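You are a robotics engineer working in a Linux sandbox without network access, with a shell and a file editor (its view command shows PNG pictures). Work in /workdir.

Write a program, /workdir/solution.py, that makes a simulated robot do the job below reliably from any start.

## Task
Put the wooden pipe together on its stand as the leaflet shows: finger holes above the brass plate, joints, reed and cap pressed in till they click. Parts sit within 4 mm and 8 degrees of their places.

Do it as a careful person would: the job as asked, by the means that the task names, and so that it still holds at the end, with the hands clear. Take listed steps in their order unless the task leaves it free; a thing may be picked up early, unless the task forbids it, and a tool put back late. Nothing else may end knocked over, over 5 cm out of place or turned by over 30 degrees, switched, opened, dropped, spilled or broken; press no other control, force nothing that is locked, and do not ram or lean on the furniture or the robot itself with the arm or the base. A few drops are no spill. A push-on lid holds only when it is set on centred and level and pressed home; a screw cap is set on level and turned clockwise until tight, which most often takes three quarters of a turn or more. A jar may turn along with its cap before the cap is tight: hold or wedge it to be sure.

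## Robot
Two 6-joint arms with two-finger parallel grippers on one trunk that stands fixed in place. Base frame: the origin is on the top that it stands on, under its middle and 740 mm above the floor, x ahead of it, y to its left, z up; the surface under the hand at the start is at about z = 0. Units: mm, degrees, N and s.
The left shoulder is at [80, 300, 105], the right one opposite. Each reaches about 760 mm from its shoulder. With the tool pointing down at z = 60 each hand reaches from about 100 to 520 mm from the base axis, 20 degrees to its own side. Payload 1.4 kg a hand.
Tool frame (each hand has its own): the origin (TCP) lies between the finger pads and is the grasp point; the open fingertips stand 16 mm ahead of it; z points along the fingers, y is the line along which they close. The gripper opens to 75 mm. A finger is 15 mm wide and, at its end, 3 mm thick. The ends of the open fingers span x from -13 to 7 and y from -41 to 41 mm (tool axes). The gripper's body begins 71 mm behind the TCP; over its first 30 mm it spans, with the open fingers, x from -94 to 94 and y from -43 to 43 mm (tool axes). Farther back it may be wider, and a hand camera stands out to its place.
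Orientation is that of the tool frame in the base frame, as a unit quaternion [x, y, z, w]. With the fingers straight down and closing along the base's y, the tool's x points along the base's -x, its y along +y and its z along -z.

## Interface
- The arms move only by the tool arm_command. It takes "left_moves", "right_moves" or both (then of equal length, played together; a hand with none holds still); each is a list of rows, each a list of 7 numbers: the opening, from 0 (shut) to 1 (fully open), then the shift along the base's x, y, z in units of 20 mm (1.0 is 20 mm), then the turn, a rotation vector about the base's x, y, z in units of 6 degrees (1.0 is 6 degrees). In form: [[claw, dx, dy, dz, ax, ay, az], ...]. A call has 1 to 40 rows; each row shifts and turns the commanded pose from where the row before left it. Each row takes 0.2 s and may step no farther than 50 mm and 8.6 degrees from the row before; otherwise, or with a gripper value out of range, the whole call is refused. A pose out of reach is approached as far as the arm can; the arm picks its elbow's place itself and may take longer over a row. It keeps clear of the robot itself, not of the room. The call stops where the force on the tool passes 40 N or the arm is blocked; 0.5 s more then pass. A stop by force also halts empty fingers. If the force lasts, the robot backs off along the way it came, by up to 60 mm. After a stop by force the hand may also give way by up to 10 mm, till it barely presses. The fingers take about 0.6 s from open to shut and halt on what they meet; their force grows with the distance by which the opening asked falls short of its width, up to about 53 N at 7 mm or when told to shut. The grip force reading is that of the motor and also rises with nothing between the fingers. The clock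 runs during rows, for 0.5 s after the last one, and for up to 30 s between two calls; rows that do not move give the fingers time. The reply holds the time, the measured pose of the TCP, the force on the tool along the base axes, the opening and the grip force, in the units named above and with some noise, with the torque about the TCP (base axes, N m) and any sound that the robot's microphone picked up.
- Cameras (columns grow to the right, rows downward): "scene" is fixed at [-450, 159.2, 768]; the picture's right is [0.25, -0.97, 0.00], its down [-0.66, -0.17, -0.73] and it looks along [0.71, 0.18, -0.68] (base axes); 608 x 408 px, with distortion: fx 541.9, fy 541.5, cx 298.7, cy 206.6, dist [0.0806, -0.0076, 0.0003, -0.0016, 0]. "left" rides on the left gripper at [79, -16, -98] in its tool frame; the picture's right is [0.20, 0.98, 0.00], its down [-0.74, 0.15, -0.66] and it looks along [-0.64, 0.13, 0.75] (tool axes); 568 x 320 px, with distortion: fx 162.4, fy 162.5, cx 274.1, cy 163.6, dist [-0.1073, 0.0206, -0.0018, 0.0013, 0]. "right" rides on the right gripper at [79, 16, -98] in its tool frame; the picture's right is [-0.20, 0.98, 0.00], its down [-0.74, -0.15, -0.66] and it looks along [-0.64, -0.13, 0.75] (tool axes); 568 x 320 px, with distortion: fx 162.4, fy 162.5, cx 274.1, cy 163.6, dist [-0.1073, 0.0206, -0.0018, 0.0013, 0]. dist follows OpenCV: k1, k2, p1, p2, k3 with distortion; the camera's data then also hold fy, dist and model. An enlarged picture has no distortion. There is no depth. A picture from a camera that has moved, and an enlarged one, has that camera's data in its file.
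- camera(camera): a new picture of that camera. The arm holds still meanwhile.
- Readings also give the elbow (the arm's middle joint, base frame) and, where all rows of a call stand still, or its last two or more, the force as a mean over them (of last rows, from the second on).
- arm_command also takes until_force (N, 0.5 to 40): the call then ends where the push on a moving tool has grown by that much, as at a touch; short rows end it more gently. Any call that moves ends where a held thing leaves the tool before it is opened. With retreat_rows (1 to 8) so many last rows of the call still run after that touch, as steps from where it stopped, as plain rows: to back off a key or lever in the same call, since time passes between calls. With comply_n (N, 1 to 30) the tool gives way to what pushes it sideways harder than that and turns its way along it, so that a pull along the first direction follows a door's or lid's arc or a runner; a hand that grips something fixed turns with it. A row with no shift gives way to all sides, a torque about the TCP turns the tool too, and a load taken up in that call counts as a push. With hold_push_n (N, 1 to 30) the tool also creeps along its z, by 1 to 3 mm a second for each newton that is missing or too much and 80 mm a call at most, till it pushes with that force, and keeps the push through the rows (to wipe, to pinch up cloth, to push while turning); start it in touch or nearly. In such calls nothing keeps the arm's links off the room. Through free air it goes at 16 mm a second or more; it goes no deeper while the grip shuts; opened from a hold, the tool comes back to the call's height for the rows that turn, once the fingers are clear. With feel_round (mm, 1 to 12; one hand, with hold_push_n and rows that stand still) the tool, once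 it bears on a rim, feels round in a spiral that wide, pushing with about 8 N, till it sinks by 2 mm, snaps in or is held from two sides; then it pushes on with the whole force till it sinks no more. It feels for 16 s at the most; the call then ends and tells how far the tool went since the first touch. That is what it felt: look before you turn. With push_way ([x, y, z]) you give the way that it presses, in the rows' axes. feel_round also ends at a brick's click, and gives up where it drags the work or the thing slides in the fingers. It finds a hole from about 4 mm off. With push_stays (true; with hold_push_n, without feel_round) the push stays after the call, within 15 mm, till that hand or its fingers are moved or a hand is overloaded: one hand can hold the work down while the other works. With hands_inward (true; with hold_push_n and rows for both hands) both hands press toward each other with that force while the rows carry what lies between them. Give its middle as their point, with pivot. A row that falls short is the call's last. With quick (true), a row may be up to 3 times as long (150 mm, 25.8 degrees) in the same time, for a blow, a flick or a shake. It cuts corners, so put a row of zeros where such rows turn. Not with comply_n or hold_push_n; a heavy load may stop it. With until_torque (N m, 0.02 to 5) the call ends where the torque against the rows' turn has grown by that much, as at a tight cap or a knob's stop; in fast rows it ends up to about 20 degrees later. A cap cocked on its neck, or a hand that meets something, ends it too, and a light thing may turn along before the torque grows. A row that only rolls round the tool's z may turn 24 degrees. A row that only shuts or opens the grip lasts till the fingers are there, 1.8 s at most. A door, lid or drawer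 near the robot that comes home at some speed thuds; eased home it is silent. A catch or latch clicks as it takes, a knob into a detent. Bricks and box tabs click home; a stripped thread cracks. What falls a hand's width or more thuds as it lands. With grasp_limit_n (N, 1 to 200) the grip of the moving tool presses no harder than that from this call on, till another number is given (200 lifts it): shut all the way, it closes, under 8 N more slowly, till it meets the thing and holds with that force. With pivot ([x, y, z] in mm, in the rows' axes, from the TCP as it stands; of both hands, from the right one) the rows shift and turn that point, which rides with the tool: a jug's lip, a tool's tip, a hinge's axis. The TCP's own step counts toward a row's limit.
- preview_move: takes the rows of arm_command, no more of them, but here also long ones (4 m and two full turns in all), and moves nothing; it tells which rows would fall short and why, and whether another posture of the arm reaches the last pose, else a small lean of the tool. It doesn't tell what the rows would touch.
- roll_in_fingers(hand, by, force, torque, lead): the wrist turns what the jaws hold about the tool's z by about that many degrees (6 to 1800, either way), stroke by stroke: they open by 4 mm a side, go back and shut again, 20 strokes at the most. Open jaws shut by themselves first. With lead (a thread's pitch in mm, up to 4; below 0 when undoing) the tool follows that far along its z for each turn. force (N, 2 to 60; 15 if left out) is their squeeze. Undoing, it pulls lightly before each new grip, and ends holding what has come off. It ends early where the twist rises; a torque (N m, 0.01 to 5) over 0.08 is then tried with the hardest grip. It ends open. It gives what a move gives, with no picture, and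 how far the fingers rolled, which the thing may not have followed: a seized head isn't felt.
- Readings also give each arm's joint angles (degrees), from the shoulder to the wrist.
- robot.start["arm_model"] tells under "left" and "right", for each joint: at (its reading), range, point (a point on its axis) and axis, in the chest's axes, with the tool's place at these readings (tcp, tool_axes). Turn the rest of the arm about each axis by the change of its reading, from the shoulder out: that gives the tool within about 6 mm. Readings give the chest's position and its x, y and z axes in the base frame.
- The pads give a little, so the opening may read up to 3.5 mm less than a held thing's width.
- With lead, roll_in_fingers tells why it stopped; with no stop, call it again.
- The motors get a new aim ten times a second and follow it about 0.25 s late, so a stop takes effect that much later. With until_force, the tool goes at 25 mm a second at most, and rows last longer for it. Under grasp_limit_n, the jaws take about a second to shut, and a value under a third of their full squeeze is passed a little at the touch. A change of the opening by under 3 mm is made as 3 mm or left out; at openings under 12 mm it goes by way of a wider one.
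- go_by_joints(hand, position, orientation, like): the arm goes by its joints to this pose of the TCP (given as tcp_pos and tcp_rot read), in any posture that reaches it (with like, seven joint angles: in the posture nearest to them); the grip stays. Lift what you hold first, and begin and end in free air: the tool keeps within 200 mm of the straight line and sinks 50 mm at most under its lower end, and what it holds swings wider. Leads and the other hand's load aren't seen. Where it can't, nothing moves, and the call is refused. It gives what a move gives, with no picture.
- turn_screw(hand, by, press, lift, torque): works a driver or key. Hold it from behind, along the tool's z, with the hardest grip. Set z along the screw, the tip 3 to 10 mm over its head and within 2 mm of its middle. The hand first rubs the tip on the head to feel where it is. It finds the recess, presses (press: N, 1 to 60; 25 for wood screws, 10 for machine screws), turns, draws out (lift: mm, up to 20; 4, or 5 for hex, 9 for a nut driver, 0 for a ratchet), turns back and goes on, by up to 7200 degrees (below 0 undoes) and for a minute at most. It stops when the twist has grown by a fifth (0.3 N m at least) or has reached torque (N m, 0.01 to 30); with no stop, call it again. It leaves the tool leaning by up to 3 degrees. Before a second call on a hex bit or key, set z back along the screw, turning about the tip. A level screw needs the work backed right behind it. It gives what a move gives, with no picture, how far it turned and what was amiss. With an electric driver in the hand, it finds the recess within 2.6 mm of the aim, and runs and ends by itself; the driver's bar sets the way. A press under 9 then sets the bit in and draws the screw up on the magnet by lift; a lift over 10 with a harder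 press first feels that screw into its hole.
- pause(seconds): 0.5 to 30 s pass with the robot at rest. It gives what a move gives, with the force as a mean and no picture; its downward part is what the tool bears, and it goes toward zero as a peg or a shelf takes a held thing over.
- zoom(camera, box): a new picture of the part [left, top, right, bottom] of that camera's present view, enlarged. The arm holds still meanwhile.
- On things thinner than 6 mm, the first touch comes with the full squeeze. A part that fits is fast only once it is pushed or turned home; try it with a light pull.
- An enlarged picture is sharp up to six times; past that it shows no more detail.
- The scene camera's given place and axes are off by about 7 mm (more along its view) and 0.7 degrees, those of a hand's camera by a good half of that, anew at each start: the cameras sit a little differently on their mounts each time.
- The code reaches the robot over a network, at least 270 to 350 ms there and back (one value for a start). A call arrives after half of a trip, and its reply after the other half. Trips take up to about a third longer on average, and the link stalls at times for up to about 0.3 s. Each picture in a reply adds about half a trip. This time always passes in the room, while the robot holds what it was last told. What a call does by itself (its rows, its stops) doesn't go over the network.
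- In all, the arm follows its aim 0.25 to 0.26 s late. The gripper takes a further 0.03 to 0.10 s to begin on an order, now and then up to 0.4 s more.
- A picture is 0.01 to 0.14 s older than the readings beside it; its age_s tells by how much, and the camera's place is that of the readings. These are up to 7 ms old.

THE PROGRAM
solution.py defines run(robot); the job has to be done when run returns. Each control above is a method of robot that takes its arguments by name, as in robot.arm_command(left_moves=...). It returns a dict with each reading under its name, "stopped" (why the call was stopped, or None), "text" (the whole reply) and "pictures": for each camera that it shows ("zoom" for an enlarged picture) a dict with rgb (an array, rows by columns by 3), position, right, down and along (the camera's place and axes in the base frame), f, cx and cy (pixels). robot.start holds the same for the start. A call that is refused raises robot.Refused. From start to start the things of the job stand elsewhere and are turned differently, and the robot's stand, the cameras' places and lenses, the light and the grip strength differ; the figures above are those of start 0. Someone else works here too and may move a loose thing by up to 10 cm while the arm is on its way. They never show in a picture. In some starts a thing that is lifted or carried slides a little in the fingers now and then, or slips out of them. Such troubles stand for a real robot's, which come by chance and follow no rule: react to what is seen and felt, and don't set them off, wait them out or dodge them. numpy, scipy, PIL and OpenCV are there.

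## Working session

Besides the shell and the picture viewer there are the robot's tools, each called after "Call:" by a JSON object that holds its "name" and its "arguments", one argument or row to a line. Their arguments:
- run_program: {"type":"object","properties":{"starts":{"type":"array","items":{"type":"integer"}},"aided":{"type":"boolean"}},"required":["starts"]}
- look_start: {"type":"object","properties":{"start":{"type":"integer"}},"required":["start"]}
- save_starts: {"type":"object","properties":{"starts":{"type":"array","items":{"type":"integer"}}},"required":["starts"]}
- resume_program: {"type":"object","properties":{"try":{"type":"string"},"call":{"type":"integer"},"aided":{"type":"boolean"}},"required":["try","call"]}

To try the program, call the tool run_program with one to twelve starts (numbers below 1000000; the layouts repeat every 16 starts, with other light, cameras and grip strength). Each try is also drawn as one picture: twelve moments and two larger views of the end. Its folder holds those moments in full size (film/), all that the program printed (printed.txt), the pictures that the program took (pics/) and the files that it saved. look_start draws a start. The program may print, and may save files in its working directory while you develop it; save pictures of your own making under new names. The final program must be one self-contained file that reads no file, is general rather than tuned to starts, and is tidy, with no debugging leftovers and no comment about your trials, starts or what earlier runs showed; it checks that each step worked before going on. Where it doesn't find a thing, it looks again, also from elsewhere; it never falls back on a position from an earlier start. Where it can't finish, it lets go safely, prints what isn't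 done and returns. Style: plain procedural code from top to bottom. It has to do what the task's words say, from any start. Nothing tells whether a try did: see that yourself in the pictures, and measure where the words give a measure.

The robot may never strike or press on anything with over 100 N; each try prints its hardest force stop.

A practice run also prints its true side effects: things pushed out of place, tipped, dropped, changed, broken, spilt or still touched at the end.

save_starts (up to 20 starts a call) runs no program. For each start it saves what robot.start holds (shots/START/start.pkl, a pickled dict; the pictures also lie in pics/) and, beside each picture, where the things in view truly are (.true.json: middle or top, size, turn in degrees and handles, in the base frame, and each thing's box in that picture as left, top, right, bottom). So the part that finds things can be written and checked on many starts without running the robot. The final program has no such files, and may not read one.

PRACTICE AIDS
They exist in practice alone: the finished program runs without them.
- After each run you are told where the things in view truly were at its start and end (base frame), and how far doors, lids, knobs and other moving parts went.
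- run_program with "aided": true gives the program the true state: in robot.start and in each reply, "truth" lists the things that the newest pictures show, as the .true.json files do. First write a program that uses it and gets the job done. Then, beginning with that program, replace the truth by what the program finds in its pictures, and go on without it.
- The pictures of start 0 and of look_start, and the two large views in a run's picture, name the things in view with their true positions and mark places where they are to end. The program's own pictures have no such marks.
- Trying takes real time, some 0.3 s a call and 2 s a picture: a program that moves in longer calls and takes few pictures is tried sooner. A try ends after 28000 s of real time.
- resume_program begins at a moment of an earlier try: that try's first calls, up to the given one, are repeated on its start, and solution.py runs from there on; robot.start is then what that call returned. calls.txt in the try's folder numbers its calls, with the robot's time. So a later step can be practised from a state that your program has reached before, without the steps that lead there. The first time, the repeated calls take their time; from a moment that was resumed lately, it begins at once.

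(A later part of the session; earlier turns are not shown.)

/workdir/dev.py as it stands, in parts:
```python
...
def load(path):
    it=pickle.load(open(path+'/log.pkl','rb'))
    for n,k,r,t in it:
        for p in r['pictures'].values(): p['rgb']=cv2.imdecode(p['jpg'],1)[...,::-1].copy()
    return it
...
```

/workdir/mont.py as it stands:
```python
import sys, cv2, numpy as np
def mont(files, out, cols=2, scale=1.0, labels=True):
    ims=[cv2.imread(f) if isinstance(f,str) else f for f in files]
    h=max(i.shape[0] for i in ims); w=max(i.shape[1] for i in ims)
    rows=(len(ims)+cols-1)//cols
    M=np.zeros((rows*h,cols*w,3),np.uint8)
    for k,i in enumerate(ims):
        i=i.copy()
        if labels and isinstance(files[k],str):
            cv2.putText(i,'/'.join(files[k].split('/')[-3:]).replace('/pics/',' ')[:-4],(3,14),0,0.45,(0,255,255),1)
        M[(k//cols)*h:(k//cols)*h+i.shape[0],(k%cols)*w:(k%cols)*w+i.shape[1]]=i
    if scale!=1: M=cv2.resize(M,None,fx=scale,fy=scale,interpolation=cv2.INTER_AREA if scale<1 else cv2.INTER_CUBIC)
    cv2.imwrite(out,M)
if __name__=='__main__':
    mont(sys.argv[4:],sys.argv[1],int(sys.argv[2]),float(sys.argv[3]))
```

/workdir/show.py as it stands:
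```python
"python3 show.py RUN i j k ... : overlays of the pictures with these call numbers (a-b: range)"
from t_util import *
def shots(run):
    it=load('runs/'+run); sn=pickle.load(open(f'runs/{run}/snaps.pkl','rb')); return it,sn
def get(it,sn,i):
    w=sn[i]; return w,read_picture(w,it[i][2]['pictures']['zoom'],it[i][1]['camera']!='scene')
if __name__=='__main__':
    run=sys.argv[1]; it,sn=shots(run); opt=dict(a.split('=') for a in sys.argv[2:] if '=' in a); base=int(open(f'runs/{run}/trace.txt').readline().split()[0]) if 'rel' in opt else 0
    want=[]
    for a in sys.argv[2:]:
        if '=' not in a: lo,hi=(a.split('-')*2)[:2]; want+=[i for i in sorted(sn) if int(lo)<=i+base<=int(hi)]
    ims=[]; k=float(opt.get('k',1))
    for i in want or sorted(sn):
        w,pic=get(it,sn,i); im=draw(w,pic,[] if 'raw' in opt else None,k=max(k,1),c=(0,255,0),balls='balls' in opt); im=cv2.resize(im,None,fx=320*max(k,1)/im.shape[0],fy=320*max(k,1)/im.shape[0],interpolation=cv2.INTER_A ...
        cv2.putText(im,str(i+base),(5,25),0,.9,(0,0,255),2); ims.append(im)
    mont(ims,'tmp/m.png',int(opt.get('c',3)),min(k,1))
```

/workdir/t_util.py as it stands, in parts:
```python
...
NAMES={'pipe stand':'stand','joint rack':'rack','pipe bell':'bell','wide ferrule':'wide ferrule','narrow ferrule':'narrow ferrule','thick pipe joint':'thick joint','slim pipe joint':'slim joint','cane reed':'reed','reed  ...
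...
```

View /workdir/tmp/m.png

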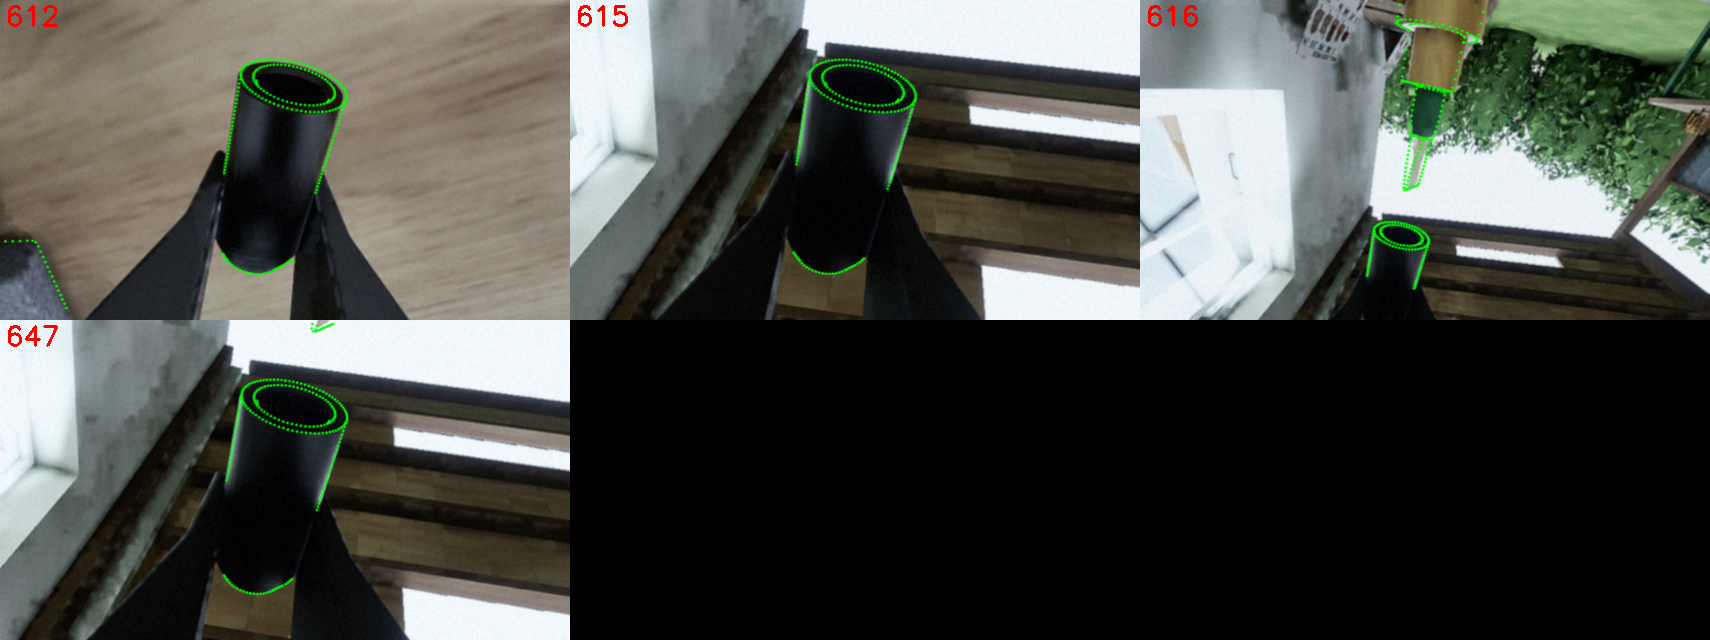

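```bash
cd /workdir && awk '/fit_part\(cap/{p=1} p' runs/013_start9/trace.txt | grep -v "go_look\|recheck.*surprise\|lower \|bear \|inspect\|locate\| -> True$" | cut -c1-170 | head -40; echo; awk '/fit_part\(thick/{p=1} /fit_part\(reed/{p=0} p' runs/013_start7/trace.txt | grep -v "go_look\|travel\|recheck.*surprise\|lower \|bear \|inspect\|locate\| -> True$\|line_up\|miss" | cut -c1-170 | head -100
```

```text
 684 1078.8 fit_part(cap)
 684 1078.8   fetch(cap)
 691 1108.7         twins cap 4.08 2.90
 691 1108.7     plan cap -inf pick -inf put -inf spin -0.00 az 0 tilt 0.00 roll 0 h 24 feasible 0 110
 691 1108.7     relay -inf None
 697 1131.9         twins cap 4.13 2.94
 697 1131.9     plan cap -inf pick -inf put -inf spin -0.00 az 0 tilt 0.00 roll 0 h 24 feasible 0 110
 697 1131.9     relay -inf None
 700 1142.7           travel([ 68.1  -8.8 125.6  62.4  -9.5  -3.8]) -> False
 703 1154.0         twins cap 4.25 3.12
 703 1154.0     plan cap -inf pick -inf put -inf spin -0.00 az 0 tilt 0.00 roll 0 h 24 feasible 0 110
 703 1154.0     relay -inf None
 709 1170.3         twins cap 4.04 2.98
 709 1170.3     plan cap -inf pick -inf put -inf spin -0.00 az 0 tilt 0.00 roll 0 h 24 feasible 0 110
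 709 1170.3     relay -inf None
 715 1188.8         twins cap 4.01 2.87
 715 1188.8     plan cap -inf pick -inf put -inf spin -0.00 az 0 tilt 0.00 roll 0 h 24 feasible 0 110
 715 1188.8     relay -inf None
 722 1206.2         twins cap 4.24 3.10
 722 1206.2     plan cap -inf pick -inf put -inf spin -0.00 az 0 tilt 0.00 roll 0 h 24 feasible 0 110
 722 1206.2     relay -inf None
 725 1220.5           travel([ 71.9  -6.4 128.1  57.5 -12.2  -8.5]) -> False
 728 1235.1         twins cap 4.04 2.81
 728 1235.1     plan cap -inf pick -inf put -inf spin -0.00 az 0 tilt 0.00 roll 0 h 24 feasible 0 110
 728 1235.1     relay -inf None
 734 1256.8         twins cap 4.06 2.96
 734 1256.8     plan cap -inf pick -inf put -inf spin -0.00 az 0 tilt 0.00 roll 0 h 24 feasible 0 110
 734 1256.8     relay -inf None
 734 1256.8  -> False
 734 1256.8 CHECKPOINT 734 
 734 1256.8 END cpu 153

 135  206.4 fit_part(thick joint)
 135  206.4   fetch(thick joint)
 138  210.6         holes thick joint 0 0.00 -0.57 0
 141  214.0         holes thick joint 331 0.01 0.24 3
 141  214.0     plan thick joint -1.93 pick -1.06 put -0.87 spin 0.01 az 260 tilt 75.00 roll 0 h 82 feasible 52 716
 141  214.0     bring(thick joint,<ns>)
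 141  214.0       take(thick joint,T[-5.3 -0.0 81.4])
 153  230.5         gripped 26.50 [ 0.1 -2.1  0.4 -0.6  0.1  0.1]
 160  239.9       insert(thick joint,378.67)
 179  263.1         eased [ 1.0  0.6 -2.5 -0.1 -0.3  0.2] F [-1.4 -1.9  3.1]
 179  263.1         inserted thick joint 55.14 [0.0 0.0]
 179  263.1       leave_on_pipe(thick joint)
 184  269.9     holes thick joint 299 0.04 0.20 2
 187  274.4     holes thick joint 253 0.01 0.36 3
 187  274.4   on pipe thick joint [-0.5 -0.3  9.3] tilt 1.00
 187  274.4   CHECKPOINT 187 face
 187  274.4   face(thick joint)
 187  274.4     measure_facing(thick joint)
 190  278.3       holes thick joint 201 0.09 0.22 3
 191  278.3       holes thick joint 67 0.02 0.21 3
 194  284.9       holes thick joint 291 0.05 0.33 3
 195  284.9       recheck thick joint scene FAIL 0.71 0.73 49
 198  293.9       holes thick joint 140 1.40 0.67 3
 198  293.9       holes at 139.01 yaw 158.12 stand 118.71
 198  293.9     facing error -39.41
 198  293.9     stroke(thick joint,-39.41)
 198  293.9       stroke -39.41 1.89 az 240 tilt 52.50
 198  293.9       take(thick joint,T[ 2.6  4.5 83.5])
 206  307.9         gripped 27.00 [-0.4  0.1 -0.4  0.2 -0.1  0.0]
 208  313.0       turned [ 0.3  0.3 -0.2  0.1  0.2 -0.4] F [-0.2 -1.9 -0.2]
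 210  317.0     measure_facing(thick joint)
 213  323.4       holes thick joint 357 1.09 0.26 3
 214  323.4       holes thick joint 217 0.03 0.61 1
 214  323.4     facing error 0.34
 214  323.4   CHECKPOINT 214 press
 214  323.4   press(thick joint)
 214  323.4     press -1.24 az 250 tilt 30.00
 214  323.4     take(thick joint,T[ 1.4  4.0 85.3])
 222  337.8       gripped 26.80 [ 0.5  0.1 -0.1  0.1 -0.2  0.1]
 229  346.8     TEXT heard: snap
 230  349.2     eased [ 0.4 -0.3 -7.4  0.0  0.3 -0.1] F [1.9 0.3 0.7]
 230  349.2     leave_on_pipe(thick joint)
 235  356.9     holes thick joint 148 0.05 0.87 3
 238  361.6     holes thick joint 0 0.00 -0.79 0
 238  361.6   on pipe thick joint [-1.2  0.3  0.3] tilt 1.08
 238  361.6 CHECKPOINT 238 fit_part
 238  361.6 fit_part(narrow ferrule)
 238  361.6   fetch(narrow ferrule)
 244  369.6     plan narrow ferrule -1.20 pick -0.65 put -0.55 spin 320 az 260 tilt 30.00 roll 0 h 8 feasible 229 120
 244  369.6     bring(narrow ferrule,<ns>)
 244  369.6       take(narrow ferrule,T[-3.7  3.1 18.5])
 254  382.2         gripped 27.80 [ 0.7 -0.1  0.3  0.0  0.0  0.1]
 261  390.7       insert(narrow ferrule,58.73)
 283  415.2         inserted narrow ferrule 94.82 [0.0 0.0]
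 283  415.2       leave_on_pipe(narrow ferrule)
 291  426.4   on pipe narrow ferrule [-0.4  0.2  0.0] tilt 0.82
 291  426.4 CHECKPOINT 291 fit_part
 291  426.4 fit_part(slim joint)
 291  426.4   fetch(slim joint)
 294  431.6         holes slim joint 259 0.55 0.22 3
 297  436.8         holes slim joint 269 1.20 0.60 4
 297  436.8         holes at -91.52 yaw -91.37 stand 118.64
 297  436.8     plan slim joint -2.30 pick -0.46 put -0.61 spin 60 az 260 tilt 67.50 roll 0 h 74 feasible 391 311
 297  436.8     stroke(slim joint,160.00)
 297  436.8       stroke 130.00 2.10 az 0 tilt 67.50
 297  436.8       take(slim joint,T[-5.4  0.0 74.1])
 309  455.2         gripped 22.50 [0.1 0.2 0.4 0.1 0.0 0.2]
 313  468.2       turned [ 0.4 -0.0 -0.5  0.0  0.1  0.0] F [-1.8  2.6 -1.9]
 318  477.4         holes slim joint 147 0.03 0.53 4
 321  482.9         holes slim joint 317 0.06 0.19 2
 321  482.9     plan slim joint -1.30 pick -0.69 put -0.61 spin 260 az 260 tilt 67.50 roll 0 h 74 feasible 395 311
 321  482.9     bring(slim joint,<ns>)
 321  482.9       take(slim joint,T[ 0.9  5.3 74.1])
 330  496.5         gripped 22.20 [ 1.0  0.3 -0.1 -0.1  0.0  0.3]
 335  503.2         TEXT heard: thud
 335  503.2         TEXT stopped in row 9 (right hand): the held thing left the tool; the commanded pose is now the measured one
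 335  503.2       search([slim joint],[ 470.5 -329.4  222.6],120,14,dropped=True)
 338  507.9         observe(<pic>) -> [leaflet,stand]
 338  507.9         seek slim joint 1.84 0.84 0.65 0.49 1.00 T[ 448.0 -332.1   13.6]
 341  513.2         holes slim joint 268 1.46 0.91 4
 341  513.2         holes at -92.87 yaw 35.05 stand 118.60
 344  516.5         holes slim joint 358 1.48 0.86 4
 344  516.5         holes at -1.51 yaw 35.15 stand 118.60
 344  516.5     plan slim joint -inf pick -inf put -inf spin 94.38 az 0 tilt 0.00 roll 0 h 42 feasible 6 311
 344  516.5     relay -4.98 T[ 200.3 -492.6   12.5]
 344  516.5     bring(slim joint,<ns>)
 344  516.5       take(slim joint,T[ 0.4 -5.0 44.0])
 352  529.2         gripped 23.80 [ 0.2  0.2 -0.6 -0.2  0.0  0.0]
 354  531.5       set_down(slim joint,T[ 200.3 -492.6   12.5])
 371  554.0         holes slim joint 332 1.68 0.84 4
 371  554.0         holes at -28.57 yaw -31.81 stand 118.60
 374  559.5         holes slim joint 2 1.71 0.92 4
 374  559.5         holes at 0.31 yaw -31.74 stand 118.60
 374  559.5     plan slim joint -3.64 pick -1.13 put -1.38 spin 122.64 az 230 tilt 90.00 roll 0 h 42 feasible 25 311
 374  559.5     bring(slim joint,<ns>)
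 374  559.5       take(slim joint,T[ 2.7 -4.2 40.0])
 382  571.9         gripped 23.80 [ 0.6 -0.1 -0.2 -0.0 -0.1  0.0]
 389  582.0       insert(slim joint,225.62)
 402  598.6         eased [-0.5 -1.0 -1.0  0.2 -0.0  0.1] F [-0.3 -0.1 -0.6]
 402  598.6         inserted slim joint 100.82 [0.0 0.0]
```

```bash
cd /workdir && grep -v "go_look" runs/013_start8/trace.txt | cut -c1-170 | head -90
```

```text
   0    0.0 survey(<dev.Log object at 0x7f8d2f11d2b0>)
   1    0.0   seek leaflet 2.06 0.94 0.66 0.67 0.98 T[557.6 -68.8   0.0]
   1    0.0   seek rack 1.62 0.55 0.46 0.86 1.00 T[ 384.5 -454.1    0.0]
   1    0.0   seek stand 2.08 0.78 0.63 0.96 1.00 T[ 299.6 -243.4    0.0]
   1    0.0   seek bell 1.77 0.79 0.51 0.67 1.00 T[ 199.4 -114.1    0.0]
   2    0.0   seek leaflet 2.07 0.94 0.66 0.67 0.97 T[557.8 -67.8   0.0]
   2    0.0   seek rack 1.61 0.55 0.46 0.86 1.00 T[ 384.3 -453.8    0.0]
   2    0.0   seek stand 2.08 0.78 0.63 0.96 1.00 T[ 299.5 -243.2    0.0]
   2    0.0   seek bell 1.76 0.78 0.50 0.68 1.00 T[ 200.5 -117.8    0.0]
   3    7.5   search([leaflet,stand],[ 307.5 -273.7    0.0],250,20)
   3    7.5    -> True
   3    7.5   calibrate(8)
   5   12.0       travel([ -4.5   9.5  80.7  82.1  -2.8 -50.8]) -> True
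   6   12.0     observe(<pic>) -> [leaflet,rack,stand]
   6   12.0     seek thick joint 0.73 0.46 0.26 0.00 1.00 T[ 435.7 -139.1   15.9]
   6   12.0     seek slim joint 0.98 0.45 0.38 0.21 0.91 T[ 392.1 -464.3    7.0]
   6   12.0     seek reed 0.90 0.47 0.27 0.23 0.83 T[ 419.6 -498.0   11.0]
   6   12.0     seek wide ferrule 0.36 0.23 0.12 0.02 1.00 T[ 424.1 -187.5    0.0]
   6   12.0     seek narrow ferrule 1.81 0.68 0.69 0.62 1.00 T[ 374.4 -107.3    0.0]
   8   20.0       travel([ 69.2 -41.1 130.1  81.5  59.5 106.4]) -> True
   9   20.0     observe(<pic>) -> [rack]
   9   20.0     seek thick joint 1.24 0.52 0.47 0.35 0.89 T[ 512.1 -637.7   15.9]
   9   20.0     seek slim joint 1.20 0.51 0.39 0.44 0.73 T[ 373.0 -449.6    7.0]
   9   20.0     seek cap 1.67 0.54 0.64 0.70 1.00 T[ 317.6 -559.5   12.0]
   9   20.0     seek wide ferrule 0.73 0.27 0.25 0.30 1.00 T[ 228.0 -540.6    0.0]
  11   25.9       travel([ 72.5 -24.1 112.2  77.9  29.8  50.7]) -> True
  12   25.9     observe(<pic>) -> [leaflet,rack]
  12   25.9     seek wide ferrule 0.87 0.34 0.24 0.41 0.82 T[ 364.1 -193.6    0.0]
  14   31.8       travel([  4.5 -33.9 118.8  82.7  -3.6  60.7]) -> True
  15   31.8     observe(<pic>) -> [leaflet,rack]
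  15   31.8     seek thick joint 0.63 0.39 0.23 0.01 0.84 T[ 243.9 -342.7   15.9]
  15   31.8     seek wide ferrule 2.18 0.72 0.81 0.94 1.00 T[ 167.5 -186.4    0.0]
  17   36.8       travel([-12.5 -41.3 123.4  65.7 -43.4  15.9]) -> True
  18   36.8     observe(<pic>) -> [leaflet,stand]
  18   36.8     seek thick joint 0.42 0.27 0.15 0.00 0.97 T[272.0 -68.9  15.9]
  20   43.7       travel([ 56.6 -36.9 120.9  82.8   7.4 -39.1]) -> True
  21   43.7     observe(<pic>) -> [leaflet,wide ferrule]
  21   43.7     seek thick joint 0.71 0.40 0.15 0.23 0.81 T[ 227.4 -171.4   15.9]
  23   47.1       travel([ 62.5 -24.8 115.1  79.3   9.1  -6.2]) -> True
  24   47.1     observe(<pic>) -> [leaflet,wide ferrule]
  24   47.1     seek thick joint 0.69 0.37 0.16 0.22 0.81 T[264.3 -69.9  15.9]
  26   50.3       travel([ 76.4 -29.4 113.6  81.2  25.9  22.1]) -> True
  27   50.3     observe(<pic>) -> [leaflet]
  27   50.3     seek thick joint 0.60 0.28 0.13 0.27 0.89 T[274.2 -80.2  15.9]
  27   50.3     twins stand 16.90 13.69 11.16 11.00
  27   50.3   search({..},[ 307.5 -273.7    0.0],300,20)
  29   56.0       travel([ 13.6  -0.1  96.8  79.0  -4.0 -88.7]) -> True
  30   56.0     observe(<pic>) -> [leaflet,stand]
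  32   64.0       travel([-26.4   7.8  85.9  78.1  -5.1  29.4]) -> True
  33   64.0     observe(<pic>) -> [rack]
  35   68.3       travel([28.6 -3.9 98.2 79.3  5.8 86.1]) -> True
  36   68.3     observe(<pic>) -> [leaflet,narrow ferrule]
  36   68.3     seek thick joint 1.13 0.52 0.39 0.31 0.84 T[ 142.3 -351.7   15.9]
  38   73.5       travel([-67.0 -22.0 113.8  81.3 -10.1  -6.4]) -> True
  39   73.5     observe(<pic>) -> []
  39   73.5     seek reed 1.54 0.74 0.35 0.65 0.77 T[ 441.9 -503.7   11.0]
  41   80.5       travel([ 67.1   0.7  84.0  81.7  16.9 105.8]) -> True
  42   80.5     observe(<pic>) -> [leaflet]
  42   80.5     seek thick joint 0.74 0.38 0.19 0.25 0.92 T[ 248.2 -169.5   15.9]
  42   80.5       travel([140.5  -8.1 100.7  82.7  -0.6  27.9]) -> False
  44   97.8       travel([ 73.9 -22.4 110.4  82.9  -2.2 -45.1]) -> True
  45   97.8     observe(<pic>) -> [wide ferrule]
  45   97.8     seek thick joint 0.55 0.23 0.12 0.29 0.87 T[246.5 -53.0  15.9]
  47  104.5       travel([27.2 20.3 60.2 82.1 10.0 30.3]) -> True
  48  104.5     observe(<pic>) -> [leaflet]
  50  110.3       travel([ 28.1 -11.5 106.2  80.5  -2.9 -58.3]) -> True
  51  110.3     observe(<pic>) -> [leaflet,stand,wide ferrule]
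  51  110.3     seek thick joint 0.49 0.27 0.12 0.15 0.86 T[262.5 -45.5  15.9]
  53  115.1       travel([ 43.6  27.9  46.6  76.5  25.0 -32.1]) -> True
  54  115.1     observe(<pic>) -> []
  56  121.1       travel([-19.5  10.2  80.8  78.5  13.9 -18.7]) -> True
  57  121.1     observe(<pic>) -> [rack]
  59  126.3       travel([ 11.3  26.8  51.7  73.0 -11.7  40.1]) -> True
  60  126.3     observe(<pic>) -> [leaflet]
  63  137.7       travel([-127.2  -18.3  110.1   80.2   19.7   68.6]) -> True
  64  137.7     observe(<pic>) -> []
  64  137.7     seek thick joint 0.64 0.33 0.20 0.16 1.00 T[-351.2 -648.4   15.9]
  66  145.1       travel([ -4.7 -39.4 116.7  80.1 -11.9  34.6]) -> True
  67  145.1     observe(<pic>) -> [leaflet,rack]
  67  145.1     seek thick joint 1.53 0.77 0.46 0.42 1.00 T[ 263.4 -349.0   15.9]
  67  145.1    -> True
  67  145.1   inspect(bell)
  69  148.8       travel([ 41.4 -26.6 122.5  77.9   1.6  50.7]) -> True
  70  148.8     recheck bell hand 0.39 1.43 363 surprise 89.66 [22.5 10.0 -0.0 -0.5  0.3 -0.0]
  72  153.4       travel([ 36.9   0.1 112.3  60.9   3.3 -20.3]) -> True
  73  153.4     recheck bell hand 1.33 1.40 335 surprise 10.54 [-0.0  1.0 -0.0 -0.1  0.2  0.0]
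  73  153.4    -> True
  73  153.4   inspect(slim joint)
  75  157.6       travel([ -3.1  16.2  90.5  67.5   7.4 -19.6]) -> True
  76  157.6     recheck slim joint hand FAIL 0.17 0.44 198
```

```bash
cd /workdir && python3 show.py 013_start8 2-27 c=3 k=1; cat t_boot.py; cat t_j.py
```

```text
"offline replay of the first pictures of runs: calibration robustness"
from t_util import *
import glob,time,harness
class Fake: pass
def replay(run,nmax=10,verbose=False):
    it=load('runs/'+run); R=Fake(); R.start=it[0][2]; hand=[k for n,a,r,t in it if n=='arm_command' for k in a if k.endswith('_moves')][0][:-6]
    w=begin(R,hand); P.dbg=(lambda *a: print('   ',*[harness.brief(v) for v in a])) if verbose else (lambda *a:None); n=0; pics=[]; seen=[]
    scene=[i for i,x in enumerate(it[:4]) if x[0]=='zoom' and x[1]['camera']=='scene'][-1]
    discover(w,read_picture(w,it[scene][2]['pictures']['zoom'],False),["leaflet","stand","rack","bell"],np.array([300,0,0]),750)
    for i,(name,a,r,t) in enumerate(it):
        if name=='arm_command': take_reading(w,r)
        if name=='zoom' and a['camera']!='scene':
            pic=read_picture(w,r['pictures']['zoom'],True); pics.append(pic); s=observe(w,pic); seen.append(len(s))
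            if verbose: print(i,s)
            discover(w,pic,[k for k in SHAPES if k not in w.things],w.base[:3,3],640); n+=1
            if n>=nmax: break
    choose_twin(w,'stand',pics)
    h=Fake(); tr=truth(int(run.split('start')[1])); h.truth=lambda: tr; h.dbg=lambda *a:None
    return w,pics,seen,harness.H.compare(h,w)
if __name__=='__main__':
    runs=sys.argv[1:] or [p.split('/')[1] for p in sorted(glob.glob('runs/00[5-9]_*/snaps.pkl'))]
    for run in runs:
        t=time.time(); w,pics,seen,c=replay(run,8,len(runs)==1); print(run,'%.0fs'%(time.time()-t),seen,'|'.join(x.split(' t')[0].split('/')[0].replace(' MISSING',' -') for x in (c or '').split('|')),flush=True)
"python3 t_j.py RUN lo hi : aimed minus actual joints, per arm_command"
from t_util import *
np.set_printoptions(precision=2)
def rows(run):
    it=pickle.load(open('runs/'+run+'/log.pkl','rb')); h=[k for n,a,r,t in it if n=='arm_command' for k in a if k.endswith('_moves')][0][:-6]; base=shift(60,300 if h=='left' else -300,105)
    cmd=rpose(it[0][2],h); out=[]
    for i,(n,a,r,t) in enumerate(it):
        if n!='arm_command': continue
        for row in a[h+'_moves']: cmd=moved(cmd,np.array(row[1:])*[20,20,20,6,6,6])
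        T=rpose(r,h)
        if r['stopped'] or 'out of reach' in r['text']: cmd=T
        q=solve_joints(T,base); out.append((i,q,solve_joints(cmd,base),np.array(r[h+'_ft_force']),r[h+'_width'],r['stopped'],len(a[h+'_moves']),gap(T,cmd)))
    return out
if __name__=='__main__':
    o=rows(sys.argv[1]); prev=None
    for i,q,c,F,wd,st,n,g in o:
        if int(sys.argv[2])<=i<=int(sys.argv[3]): print(i,n,'dcmd',c-prev[1],'dq',q-prev[0],'lag',c-q,'F',F.round(0),st or '')
        prev=(q,c)
    print(q)
```

View /workdir/tmp/m.png

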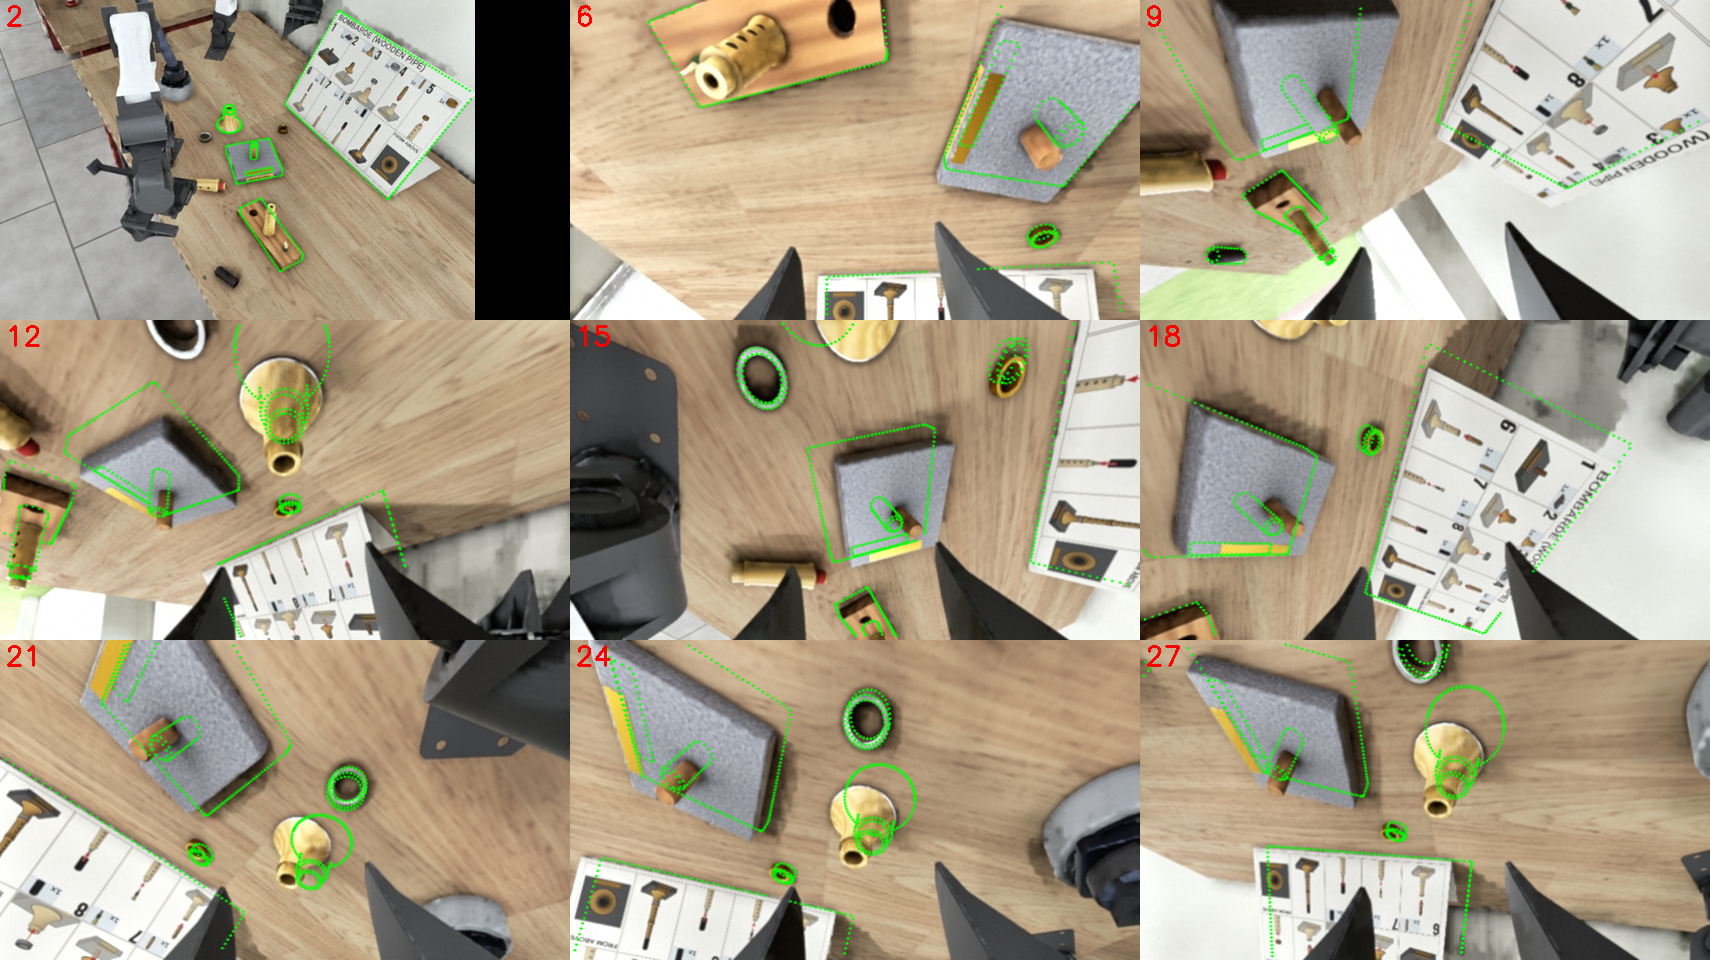

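```bash
cd /workdir && cat t_t.py; python3 t_t.py 013_start8 0 400 rack stand cap leaflet | head -30; python3 t_j.py 013_start8 0 30 | cut -c1-220
```

```text
"python3 t_t.py RUN lo hi names.. : truth along the calls, where it changes"
from t_util import *
it=pickle.load(open('runs/'+sys.argv[1]+'/log.pkl','rb')); base=int(open(f'runs/{sys.argv[1]}/trace.txt').readline().split()[0]); base=base if base>5 else 0; last={}
for i,(n,a,r,t) in enumerate(it):
    out=[]
    for x in r.get('truth') or []:
        nm=NAMES[x['name']]
        if any(k in nm for k in sys.argv[4:]):
            v=np.r_[x['centre'],x['yaw'],x['tilt']]
            if nm not in last or np.abs(v-last[nm]).max()>1.1:
                last[nm]=v; out.append('%s %s y%.0f t%.0f'%(nm[:5],[int(c) for c in x['centre']],x['yaw'],x['tilt']))
    if out and int(sys.argv[2])<=i+base<=int(sys.argv[3]): print(i+base,' | '.join(out))
0 stand [299, -243, 34] y28 t0 | cap [313, -575, 12] y156 t90 | rack [379, -453, 12] y-43 t0 | leafl [560, -63, 133] y-44 t0
84 cap [249, -651, -226] y-120 t114 | rack [312, -575, 16] y-25 t9
85 cap [176, -770, -598] y-24 t89
86 cap [140, -807, -728] y-37 t90
87 rack [314, -576, 12] y-25 t0Traceback (most recent call last):
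  File "/workdir/t_j.py", line 17, in <module>
    if int(sys.argv[2])<=i<=int(sys.argv[3]): print(i,n,'dcmd',c-prev[1],'dq',q-prev[0],'lag',c-q,'F',F.round(0),st or '')
                                                                 ~~~~^^^
TypeError: 'NoneType' object is not subscriptable
```

```bash
cd /workdir && cat > t_moved.py <<'E'
"python3 t_moved.py 013 : things that jumped away from the hand"
from t_util import *
import glob
for run in sorted(glob.glob('runs/%s_*'%sys.argv[1]),key=lambda r:int(r.split('start')[1])):
    it=pickle.load(open(run+'/log.pkl','rb')); last={}; out=[]; h=[k for n,a,r,t in it if n=='arm_command' for k in a if k.endswith('_moves')][0][:-6]; tcp=[]
    for i,(n,a,r,t) in enumerate(it):
        if h+'_tcp_pos' in r: tcp.append((i,np.array(r[h+'_tcp_pos']),r[h+'_width']))
        if 'left the tool' in r['text'] or 'thud' in r['text']: out.append('%d DROP'%i)
        for x in r.get('truth') or []:
            nm=NAMES[x['name']]; c=np.array(x['centre'])
            if nm in last and np.linalg.norm(c-last[nm][1])>8:
                near=min(np.linalg.norm(p-last[nm][1]) for j,p,wd in tcp if j>=last[nm][0]-3 or j==tcp[-1][0])
                if near>65: out.append('%d-%d %s %s (hand %.0f)'%(last[nm][0],i,nm,(c-last[nm][1]).astype(int),near))
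            last[nm]=(i,c)
    print(run[5:],'; '.join(out))
E
python3 t_moved.py 013; python3 t_moved.py 00[5-9]
```

```text
013_start0 545-546 slim joint [-9 -2  0] (hand 84)
013_start1 
013_start2 
013_start3 
013_start4 60-61 bell [ -1 -54   0] (hand 107)
013_start5 394-395 narrow ferrule [-8  4 -1] (hand 82); 462-463 slim joint [-4 -7  0] (hand 346)
013_start6 
013_start7 335 DROP; 335-336 slim joint [-9 -5 -4] (hand 226)
013_start8 83-84 reed [ -59 -110    3] (hand 74); 83-84 cap [ -64  -76 -238] (hand 78); 84-85 cap [ -73 -119 -372] (hand 297); 85-86 cap [ -36  -37 -130] (hand 691)
013_start9 
013_start10 
013_start11 
005_start0 
005_start1 
007_start2 
005_start2 
009_start3 970-971 bell [-6 -2 36] (hand 225); 970-971 wide ferrule [-6 -2 36] (hand 199); 970-971 narrow ferrule [-3 -2 36] (hand 109); 970-971 thick joint [-4 -2 36] (hand 156); 970-971 slim joint [-2 -2 36] (hand 67); 974-975 bell [ -1   0 -10] (hand 216); 974-975 wide ferrule [ -1   0 -10] (hand 190); 974-975 narrow ferrule [ -6   2 -10] (hand 101); 974-975 thick joint [ -3   1 -10] (hand 148); 980-981 bell [ 1 -3 11] (hand 237); 980-981 wide ferrule [ 2 -2 11] (hand 211); 980-981 narrow ferrule [ 6 -3 11] (hand 121); 980-981 thick joint [ 4 -2 11] (hand 168); 980-981 slim joint [ 8 -3 11] (hand 78); 983-984 bell [  3   2 -17] (hand 209); 983-984 wide ferrule [  3   1 -18] (hand 183); 983-984 narrow ferrule [  2   1 -17] (hand 93); 983-984 thick joint [  2   1 -17] (hand 140)
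005_start3 
005_start4 
009_start4 
008_start4 232-233 bell [-160  196 -643] (hand 221); 232-233 wide ferrule [-179  218 -612] (hand 242); 232-233 thick joint [-216  256 -563] (hand 276); 233-234 bell [-30  33 -29] (hand 908); 233-234 wide ferrule [-30  34 -39] (hand 914); 233-234 thick joint [-27  35 -51] (hand 926)
005_start6 
005_start7 
009_start7 
007_start7 
008_start8 
005_start8 
009_start8 
005_start9 
006_start10 
005_start10 
007_start11 
006_start12 
007_start12 27-31 leaflet [ -1 -83   0] (hand 164)
005_start13 
005_start14 
```

```bash
cd /workdir && for s in 0 10; do echo == $s; grep "snap\|fit_part" runs/013_start$s/trace.txt | grep -v CHECK | awk '{printf "%s:%s ",$1,$3$4$5}'; echo; sed -i 's/>1.1:/>0.9:/' t_t.py; python3 t_t.py 013_start$s 170 700 bell thick narrow slim | awk '{print}' | cut -c1-200 | head -75; done
```

```text
== 0
47:fit_part(bell) 100:fit_part(wideferrule) 142:fit_part(thickjoint) 229:TEXTheard:snap 238:fit_part(narrowferrule) 285:fit_part(slimjoint) 370:TEXTheard:snap 379:fit_part(reed) 469:TEXTheard:snap 478:fit_part(cap) 575:TEXTheard:snap 
170 thick [430, 289, 148] y173 t1
171 thick [430, 290, 148] y173 t1
172 thick [431, 289, 149] y173 t0
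173 thick [430, 289, 148] y173 t1
174 thick [430, 289, 149] y173 t1
175 thick [430, 289, 144] y173 t1
176 thick [430, 289, 143] y173 t1
177 thick [430, 289, 144] y173 t1
178 thick [430, 289, 139] y173 t1
179 bell [430, 288, 56] y168 t1 | thick [430, 288, 137] y173 t0
180 bell [431, 288, 57] y167 t1 | thick [431, 288, 136] y173 t0
181 thick [431, 288, 134] y173 t0
182 thick [431, 288, 132] y173 t0
183 bell [431, 288, 56] y167 t0 | thick [431, 288, 131] y172 t0
184 thick [431, 288, 130] y173 t0
185 thick [432, 288, 130] y172 t1
186 bell [431, 289, 56] y167 t0 | thick [431, 288, 130] y172 t1
204 bell [431, 288, 56] y106 t0 | thick [431, 288, 127] y61 t0
205 bell [430, 288, 56] y86 t0 | thick [430, 287, 127] y41 t1
206 thick [430, 287, 127] y40 t1
207 bell [431, 288, 56] y86 t0 | thick [430, 288, 128] y40 t1
208 bell [431, 288, 57] y86 t0
209 bell [431, 288, 58] y86 t0 | thick [430, 288, 129] y40 t1
210 bell [430, 288, 56] y86 t0 | thick [430, 288, 127] y41 t1
223 bell [430, 289, 56] y86 t0
224 thick [430, 289, 127] y41 t1
228 thick [430, 289, 126] y41 t1
229 thick [430, 289, 125] y41 t1
254 narro [209, 272, 6] y60 t0
255 narro [210, 272, 45] y60 t0
259 narro [432, 290, 201] y140 t0
260 narro [432, 289, 201] y140 t0
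263 narro [430, 288, 189] y140 t0
264 narro [430, 288, 191] y140 t0
267 narro [430, 288, 189] y140 t0
269 narro [430, 288, 191] y140 t0
270 narro [429, 288, 186] y140 t0
272 narro [429, 288, 185] y140 t0
273 narro [430, 288, 185] y140 t0
275 narro [430, 288, 181] y140 t0
276 narro [430, 288, 175] y140 t0
277 narro [431, 288, 172] y140 t0
278 narro [431, 288, 172] y140 t1
300 slim  [88, 157, 61] y-88 t0
301 slim  [88, 157, 61] y-87 t0
302 slim  [88, 158, 61] y-87 t0
318 slim  [88, 158, 100] y-87 t0
319 slim  [89, 158, 100] y-87 t0
322 slim  [432, 287, 249] y43 t1
323 slim  [433, 287, 249] y43 t1
326 slim  [431, 288, 236] y44 t1
327 slim  [431, 288, 237] y44 t1
331 slim  [430, 289, 238] y44 t0
332 slim  [431, 289, 238] y44 t1
333 narro [431, 288, 172] y140 t0 | thick [430, 289, 125] y41 t0 | slim  [431, 289, 237] y44 t1
334 slim  [431, 289, 233] y44 t1
335 slim  [430, 288, 233] y44 t1
336 slim  [431, 288, 234] y44 t1
337 bell [431, 289, 56] y86 t0 | narro [431, 288, 172] y140 t1 | thick [431, 289, 125] y41 t1 | slim  [431, 289, 228] y44 t1
338 bell [431, 289, 56] y87 t0 | narro [432, 288, 172] y139 t1 | slim  [432, 289, 226] y44 t0
339 narro [433, 288, 172] y140 t1 | thick [432, 289, 125] y41 t1 | slim  [432, 289, 223] y44 t0
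340 slim  [432, 289, 221] y44 t1
341 narro [434, 288, 172] y140 t2 | thick [432, 289, 125] y41 t2 | slim  [433, 289, 221] y44 t1
342 slim  [433, 289, 220] y43 t1
344 narro [433, 289, 172] y140 t2 | slim  [432, 289, 220] y43 t1
362 narro [433, 289, 172] y140 t1 | thick [432, 289, 125] y41 t1 | slim  [432, 290, 220] y43 t1
364 slim  [432, 290, 220] y44 t1
367 slim  [431, 290, 219] y44 t1
369 slim  [431, 290, 218] y43 t2
370 narro [431, 289, 172] y139 t0 | thick [431, 289, 125] y41 t0 | slim  [430, 290, 215] y43 t1
371 narro [434, 289, 172] y139 t2 | thick [432, 289, 125] y41 t2 | slim  [435, 290, 215] y43 t1
372 narro [434, 289, 172] y139 t1 | thick [432, 289, 125] y41 t1 | slim  [434, 290, 215] y43 t1
438 narro [434, 289, 172] y139 t2 | thick [432, 289, 125] y41 t2
440 slim  [434, 290, 215] y43 t2
441 slim  [435, 290, 215] y43 t2
== 10
42:fit_part(bell) 96:fit_part(wideferrule) 135:fit_part(thickjoint) 250:TEXTheard:snap 259:fit_part(narrowferrule) 305:fit_part(slimjoint) 415:TEXTheard:snap 424:fit_part(reed) 502:TEXTheard:snap 511:fit_part(cap) 566:TEXTheard:snap 
178 thick [259, -329, 14] y1 t91
179 thick [260, -331, 53] y2 t91
182 thick [415, -287, 159] y171 t1
184 thick [415, -287, 158] y171 t1
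187 thick [416, -287, 148] y170 t0
188 thick [416, -286, 147] y170 t0
189 thick [416, -285, 148] y170 t0
190 thick [417, -284, 149] y171 t1
191 thick [417, -286, 149] y171 t0
194 thick [416, -286, 148] y171 t0
195 thick [416, -285, 142] y171 t1
197 thick [416, -285, 143] y171 t0
199 thick [417, -285, 145] y171 t0
200 thick [416, -285, 141] y171 t1
201 bell [417, -285, 56] y-40 t0 | thick [417, -285, 138] y170 t0
202 thick [417, -285, 136] y170 t0
204 thick [418, -285, 135] y170 t1
220 thick [417, -285, 135] y170 t0
221 bell [417, -287, 56] y-114 t0 | thick [418, -287, 134] y58 t1
222 bell [417, -286, 57] y-131 t0 | thick [417, -287, 136] y41 t1
223 bell [417, -286, 57] y-132 t1 | thick [418, -287, 135] y41 t1
224 thick [417, -287, 135] y41 t0
226 bell [417, -286, 57] y-131 t1
227 bell [417, -286, 56] y-131 t0 | thick [416, -285, 134] y41 t2
246 thick [416, -285, 133] y41 t2
247 thick [416, -285, 131] y41 t2
248 thick [416, -285, 130] y41 t2
249 thick [416, -285, 128] y41 t2
250 thick [416, -285, 126] y41 t2
251 bell [416, -285, 57] y-132 t0 | thick [416, -285, 126] y41 t1
252 bell [416, -285, 56] y-132 t0 | thick [416, -285, 125] y41 t1
275 narro [208, -341, 45] y-37 t0
279 narro [412, -284, 206] y-75 t1
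284 narro [415, -284, 192] y-75 t0
285 narro [414, -284, 190] y-75 t0
289 narro [415, -284, 192] y-75 t0
290 narro [414, -283, 191] y-75 t0
291 narro [414, -284, 187] y-75 t0
293 narro [414, -284, 184] y-75 t0
294 narro [414, -284, 180] y-75 t0 | thick [415, -285, 125] y41 t1
295 narro [414, -284, 177] y-75 t0
296 narro [414, -284, 174] y-75 t0
297 narro [414, -284, 172] y-75 t0
298 narro [414, -284, 172] y-75 t1
323 slim  [497, -456, 61] y-71 t0
324 slim  [497, -456, 99] y-71 t0
328 slim  [416, -284, 253] y40 t1
329 slim  [415, -284, 252] y40 t1
332 thick [416, -285, 125] y41 t1
333 slim  [414, -284, 237] y40 t1
334 slim  [414, -284, 238] y40 t1
335 slim  [415, -285, 237] y39 t0
336 narro [415, -284, 172] y-75 t1 | slim  [415, -284, 237] y39 t1
337 slim  [415, -283, 239] y40 t1
338 slim  [414, -284, 233] y40 t1
339 slim  [415, -284, 233] y40 t1
340 slim  [415, -284, 234] y40 t1
341 slim  [416, -284, 233] y39 t1
342 slim  [416, -284, 234] y39 t1
343 slim  [414, -284, 230] y39 t1
344 narro [414, -283, 172] y-75 t1 | slim  [415, -284, 228] y40 t1
345 narro [416, -283, 172] y-75 t1 | thick [416, -284, 125] y41 t1 | slim  [417, -284, 226] y40 t1
346 bell [417, -285, 56] y-132 t1 | narro [418, -283, 172] y-75 t2 | thick [418, -284, 125] y41 t2 | slim  [418, -284, 226] y40 t1
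347 bell [416, -285, 56] y-132 t0 | narro [416, -284, 172] y-75 t1 | thick [417, -285, 125] y41 t1 | slim  [417, -284, 224] y39 t1
348 bell [416, -285, 56] y-131 t0 | narro [417, -283, 172] y-75 t1 | thick [417, -284, 125] y41 t1 | slim  [418, -284, 224] y40 t1
349 thick [417, -285, 125] y41 t1 | slim  [416, -285, 224] y40 t1
370 thick [417, -284, 125] y41 t1 | slim  [416, -284, 224] y40 t1
371 bell [416, -285, 56] y-129 t0 | narro [417, -283, 172] y-72 t1 | thick [417, -284, 125] y44 t1 | slim  [417, -284, 224] y45 t1
388 narro [418, -283, 172] y-72 t1
389 bell [417, -285, 56] y-128 t0 | narro [418, -283, 172] y-71 t1 | thick [417, -284, 125] y45 t1 | slim  [417, -284, 224] y48 t0
408 slim  [417, -283, 224] y48 t1
411 narro [416, -283, 172] y-71 t1 | thick [416, -285, 125] y45 t1 | slim  [416, -284, 221] y48 t1
412 narro [417, -284, 172] y-71 t1 | thick [417, -285, 125] y45 t1 | slim  [416, -284, 220] y48 t0
413 narro [418, -284, 172] y-71 t0 | thick [417, -285, 125] y45 t0 | slim  [417, -284, 218] y48 t1
414 narro [417, -284, 172] y-71 t0 | slim  [416, -284, 217] y48 t1
```

```bash
cd /workdir && ls pics tmp | head -60; ls runs/002_start0 runs/002_start0/pics | head -40; ls runs/013_start0 | head -30; du -sh runs; df -h . | tail -1
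```

```text
pics:

tmp:
W.pkl
X.pkl
a.png
a.py
b.png
c.png
c0.png
c1.png
c10.png
c13.png
c14.png
c2.png
c3.png
c4.png
c6.png
c7.png
c8.png
c9.png
col.pkl
det.pkl
m.png
poses.pkl
poses2.pkl
shape.pkl
sol_full.py
runs/002_start0:
calls.txt
film
film.png
pics
printed.txt
solution.py

runs/002_start0/pics:
000_left.json
000_left.png
000_right.json
000_right.png
000_scene.json
000_scene.png
001_zoom.json
001_zoom.png
002_zoom.json
002_zoom.png
003_zoom.json
003_zoom.png
004_zoom.json
004_zoom.png
005_zoom.json
005_zoom.png
006_zoom.json
006_zoom.png
007_zoom.json
007_zoom.png
008_zoom.json
008_zoom.png
009_zoom.json
009_zoom.png
calls.txt
film
film.png
log.pkl
pics
printed.txt
snaps.pkl
solution.py
trace.txt
w_100.pkl
w_142.pkl
w_193.pkl
w_214.pkl
w_238.pkl
w_285.pkl
w_351.pkl
w_355.pkl
w_379.pkl
w_449.pkl
w_453.pkl
w_47.pkl
w_478.pkl
w_559.pkl
w_584.pkl
w_587.pkl
2.2G	runs
/dev/vda        252G  3.7G   78G   5% /
```

```bash
cd /workdir && awk '/inserted slim/{p=1} p' runs/013_start7/trace.txt | grep "holes\|facing error\|stroke \|turned\|snap\|fit_part" | cut -c1-130 | head -70; python3 t_t.py 013_start7 400 700 thick slim | awk '{s=$0; gsub(/\[[^]]*\]/,"",s); gsub(/ t[0-9]+/,"",s); print s}' | uniq -f1 | tr '\n' ';' | cut -c1-1500
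```

```text
 407  605.8     holes slim joint 2 1.58 0.98 4
 407  605.8     holes at 1.67 yaw -133.04 stand 118.61
 410  611.6     holes slim joint 45 0.08 0.51 4
 410  611.6     facing error -108.70
 410  611.6       stroke -80.00 0.70 az 190 tilt 75.00
 420  630.5       turned [ 0.2  0.0  0.5 -0.1 -0.0 -0.1] F [ 0.3  0.0 -1.4]
 425  638.1       holes thick joint 29 0.00 0.20 2
 426  638.1       holes thick joint 326 0.09 0.22 3
 427  638.1       holes slim joint 0 1.15 0.35 4
 427  638.1       holes at 0.52 yaw 147.36 stand 118.62
 427  638.1     facing error -29.09
 427  638.1       stroke -29.09 1.41 az 240 tilt 90.00
 436  656.5       turned [-0.2 -0.4  0.3  0.3 -0.4  0.4] F [-0.6  0.4  1.4]
 441  666.0       holes thick joint 147 0.03 0.21 2
 442  666.0       holes thick joint 327 0.37 0.20 2
 443  666.0       holes slim joint 152 0.02 0.21 3
 444  666.0       holes slim joint 328 0.04 0.23 4
 444  666.0     facing error -0.37
 460  691.7     TEXT heard: snap
 466  702.4     holes slim joint 147 0.03 0.92 4
 469  707.2     holes slim joint 0 0.00 -0.85 0
 469  707.2 CHECKPOINT 469 fit_part
 469  707.2 fit_part(reed)
 469  707.2     stroke 46.89 1.76 az 230 tilt 82.50
 480  726.3     turned [ 0.1 -0.3 -0.1 -0.1 -0.1 -0.2] F [-1.3 -1.2 -0.1]
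 532  801.7       TEXT heard: snap
 541  817.4 CHECKPOINT 541 fit_part
 541  817.4 fit_part(cap)
 591  888.8       TEXT heard: snap
 600  904.9   facing error -46.58
 600  904.9     stroke -46.58 1.42 az 230 tilt 75.00
 610  923.3     turned [ 0.5  0.1  0.3 -0.2  0.0  0.0] F [-1.7 -1.9  0.8]
 615  930.6     holes thick joint 148 0.00 0.19 0
 616  930.6     holes thick joint 326 0.50 0.21 3
 617  930.6     holes slim joint 33 0.01 0.71 2
 618  930.6     holes slim joint 326 0.05 0.22 4
 618  930.6   facing error -0.02
400 slim   y-136;402 thick  y116 | slim   y-136;419 thick  y105 | slim   y143;421 slim   y142;435 slim   y143;436 thick  y97 | slim   y114;454 slim   y114;455 thick  y97 | slim   y114;457 slim   y114;458 thick  y97 | slim   y114;459 slim   y114;460 thick  y97 | slim   y114;479 thick  y142 | slim   y160;480 thick  y142;527 slim   y160;530 thick  y142;532 slim   y160;533 thick  y142 | slim   y160;583 slim   y160;609 thick  y96 | slim   y114;610 thick  y95 | slim   y114;611 slim   y113;
```

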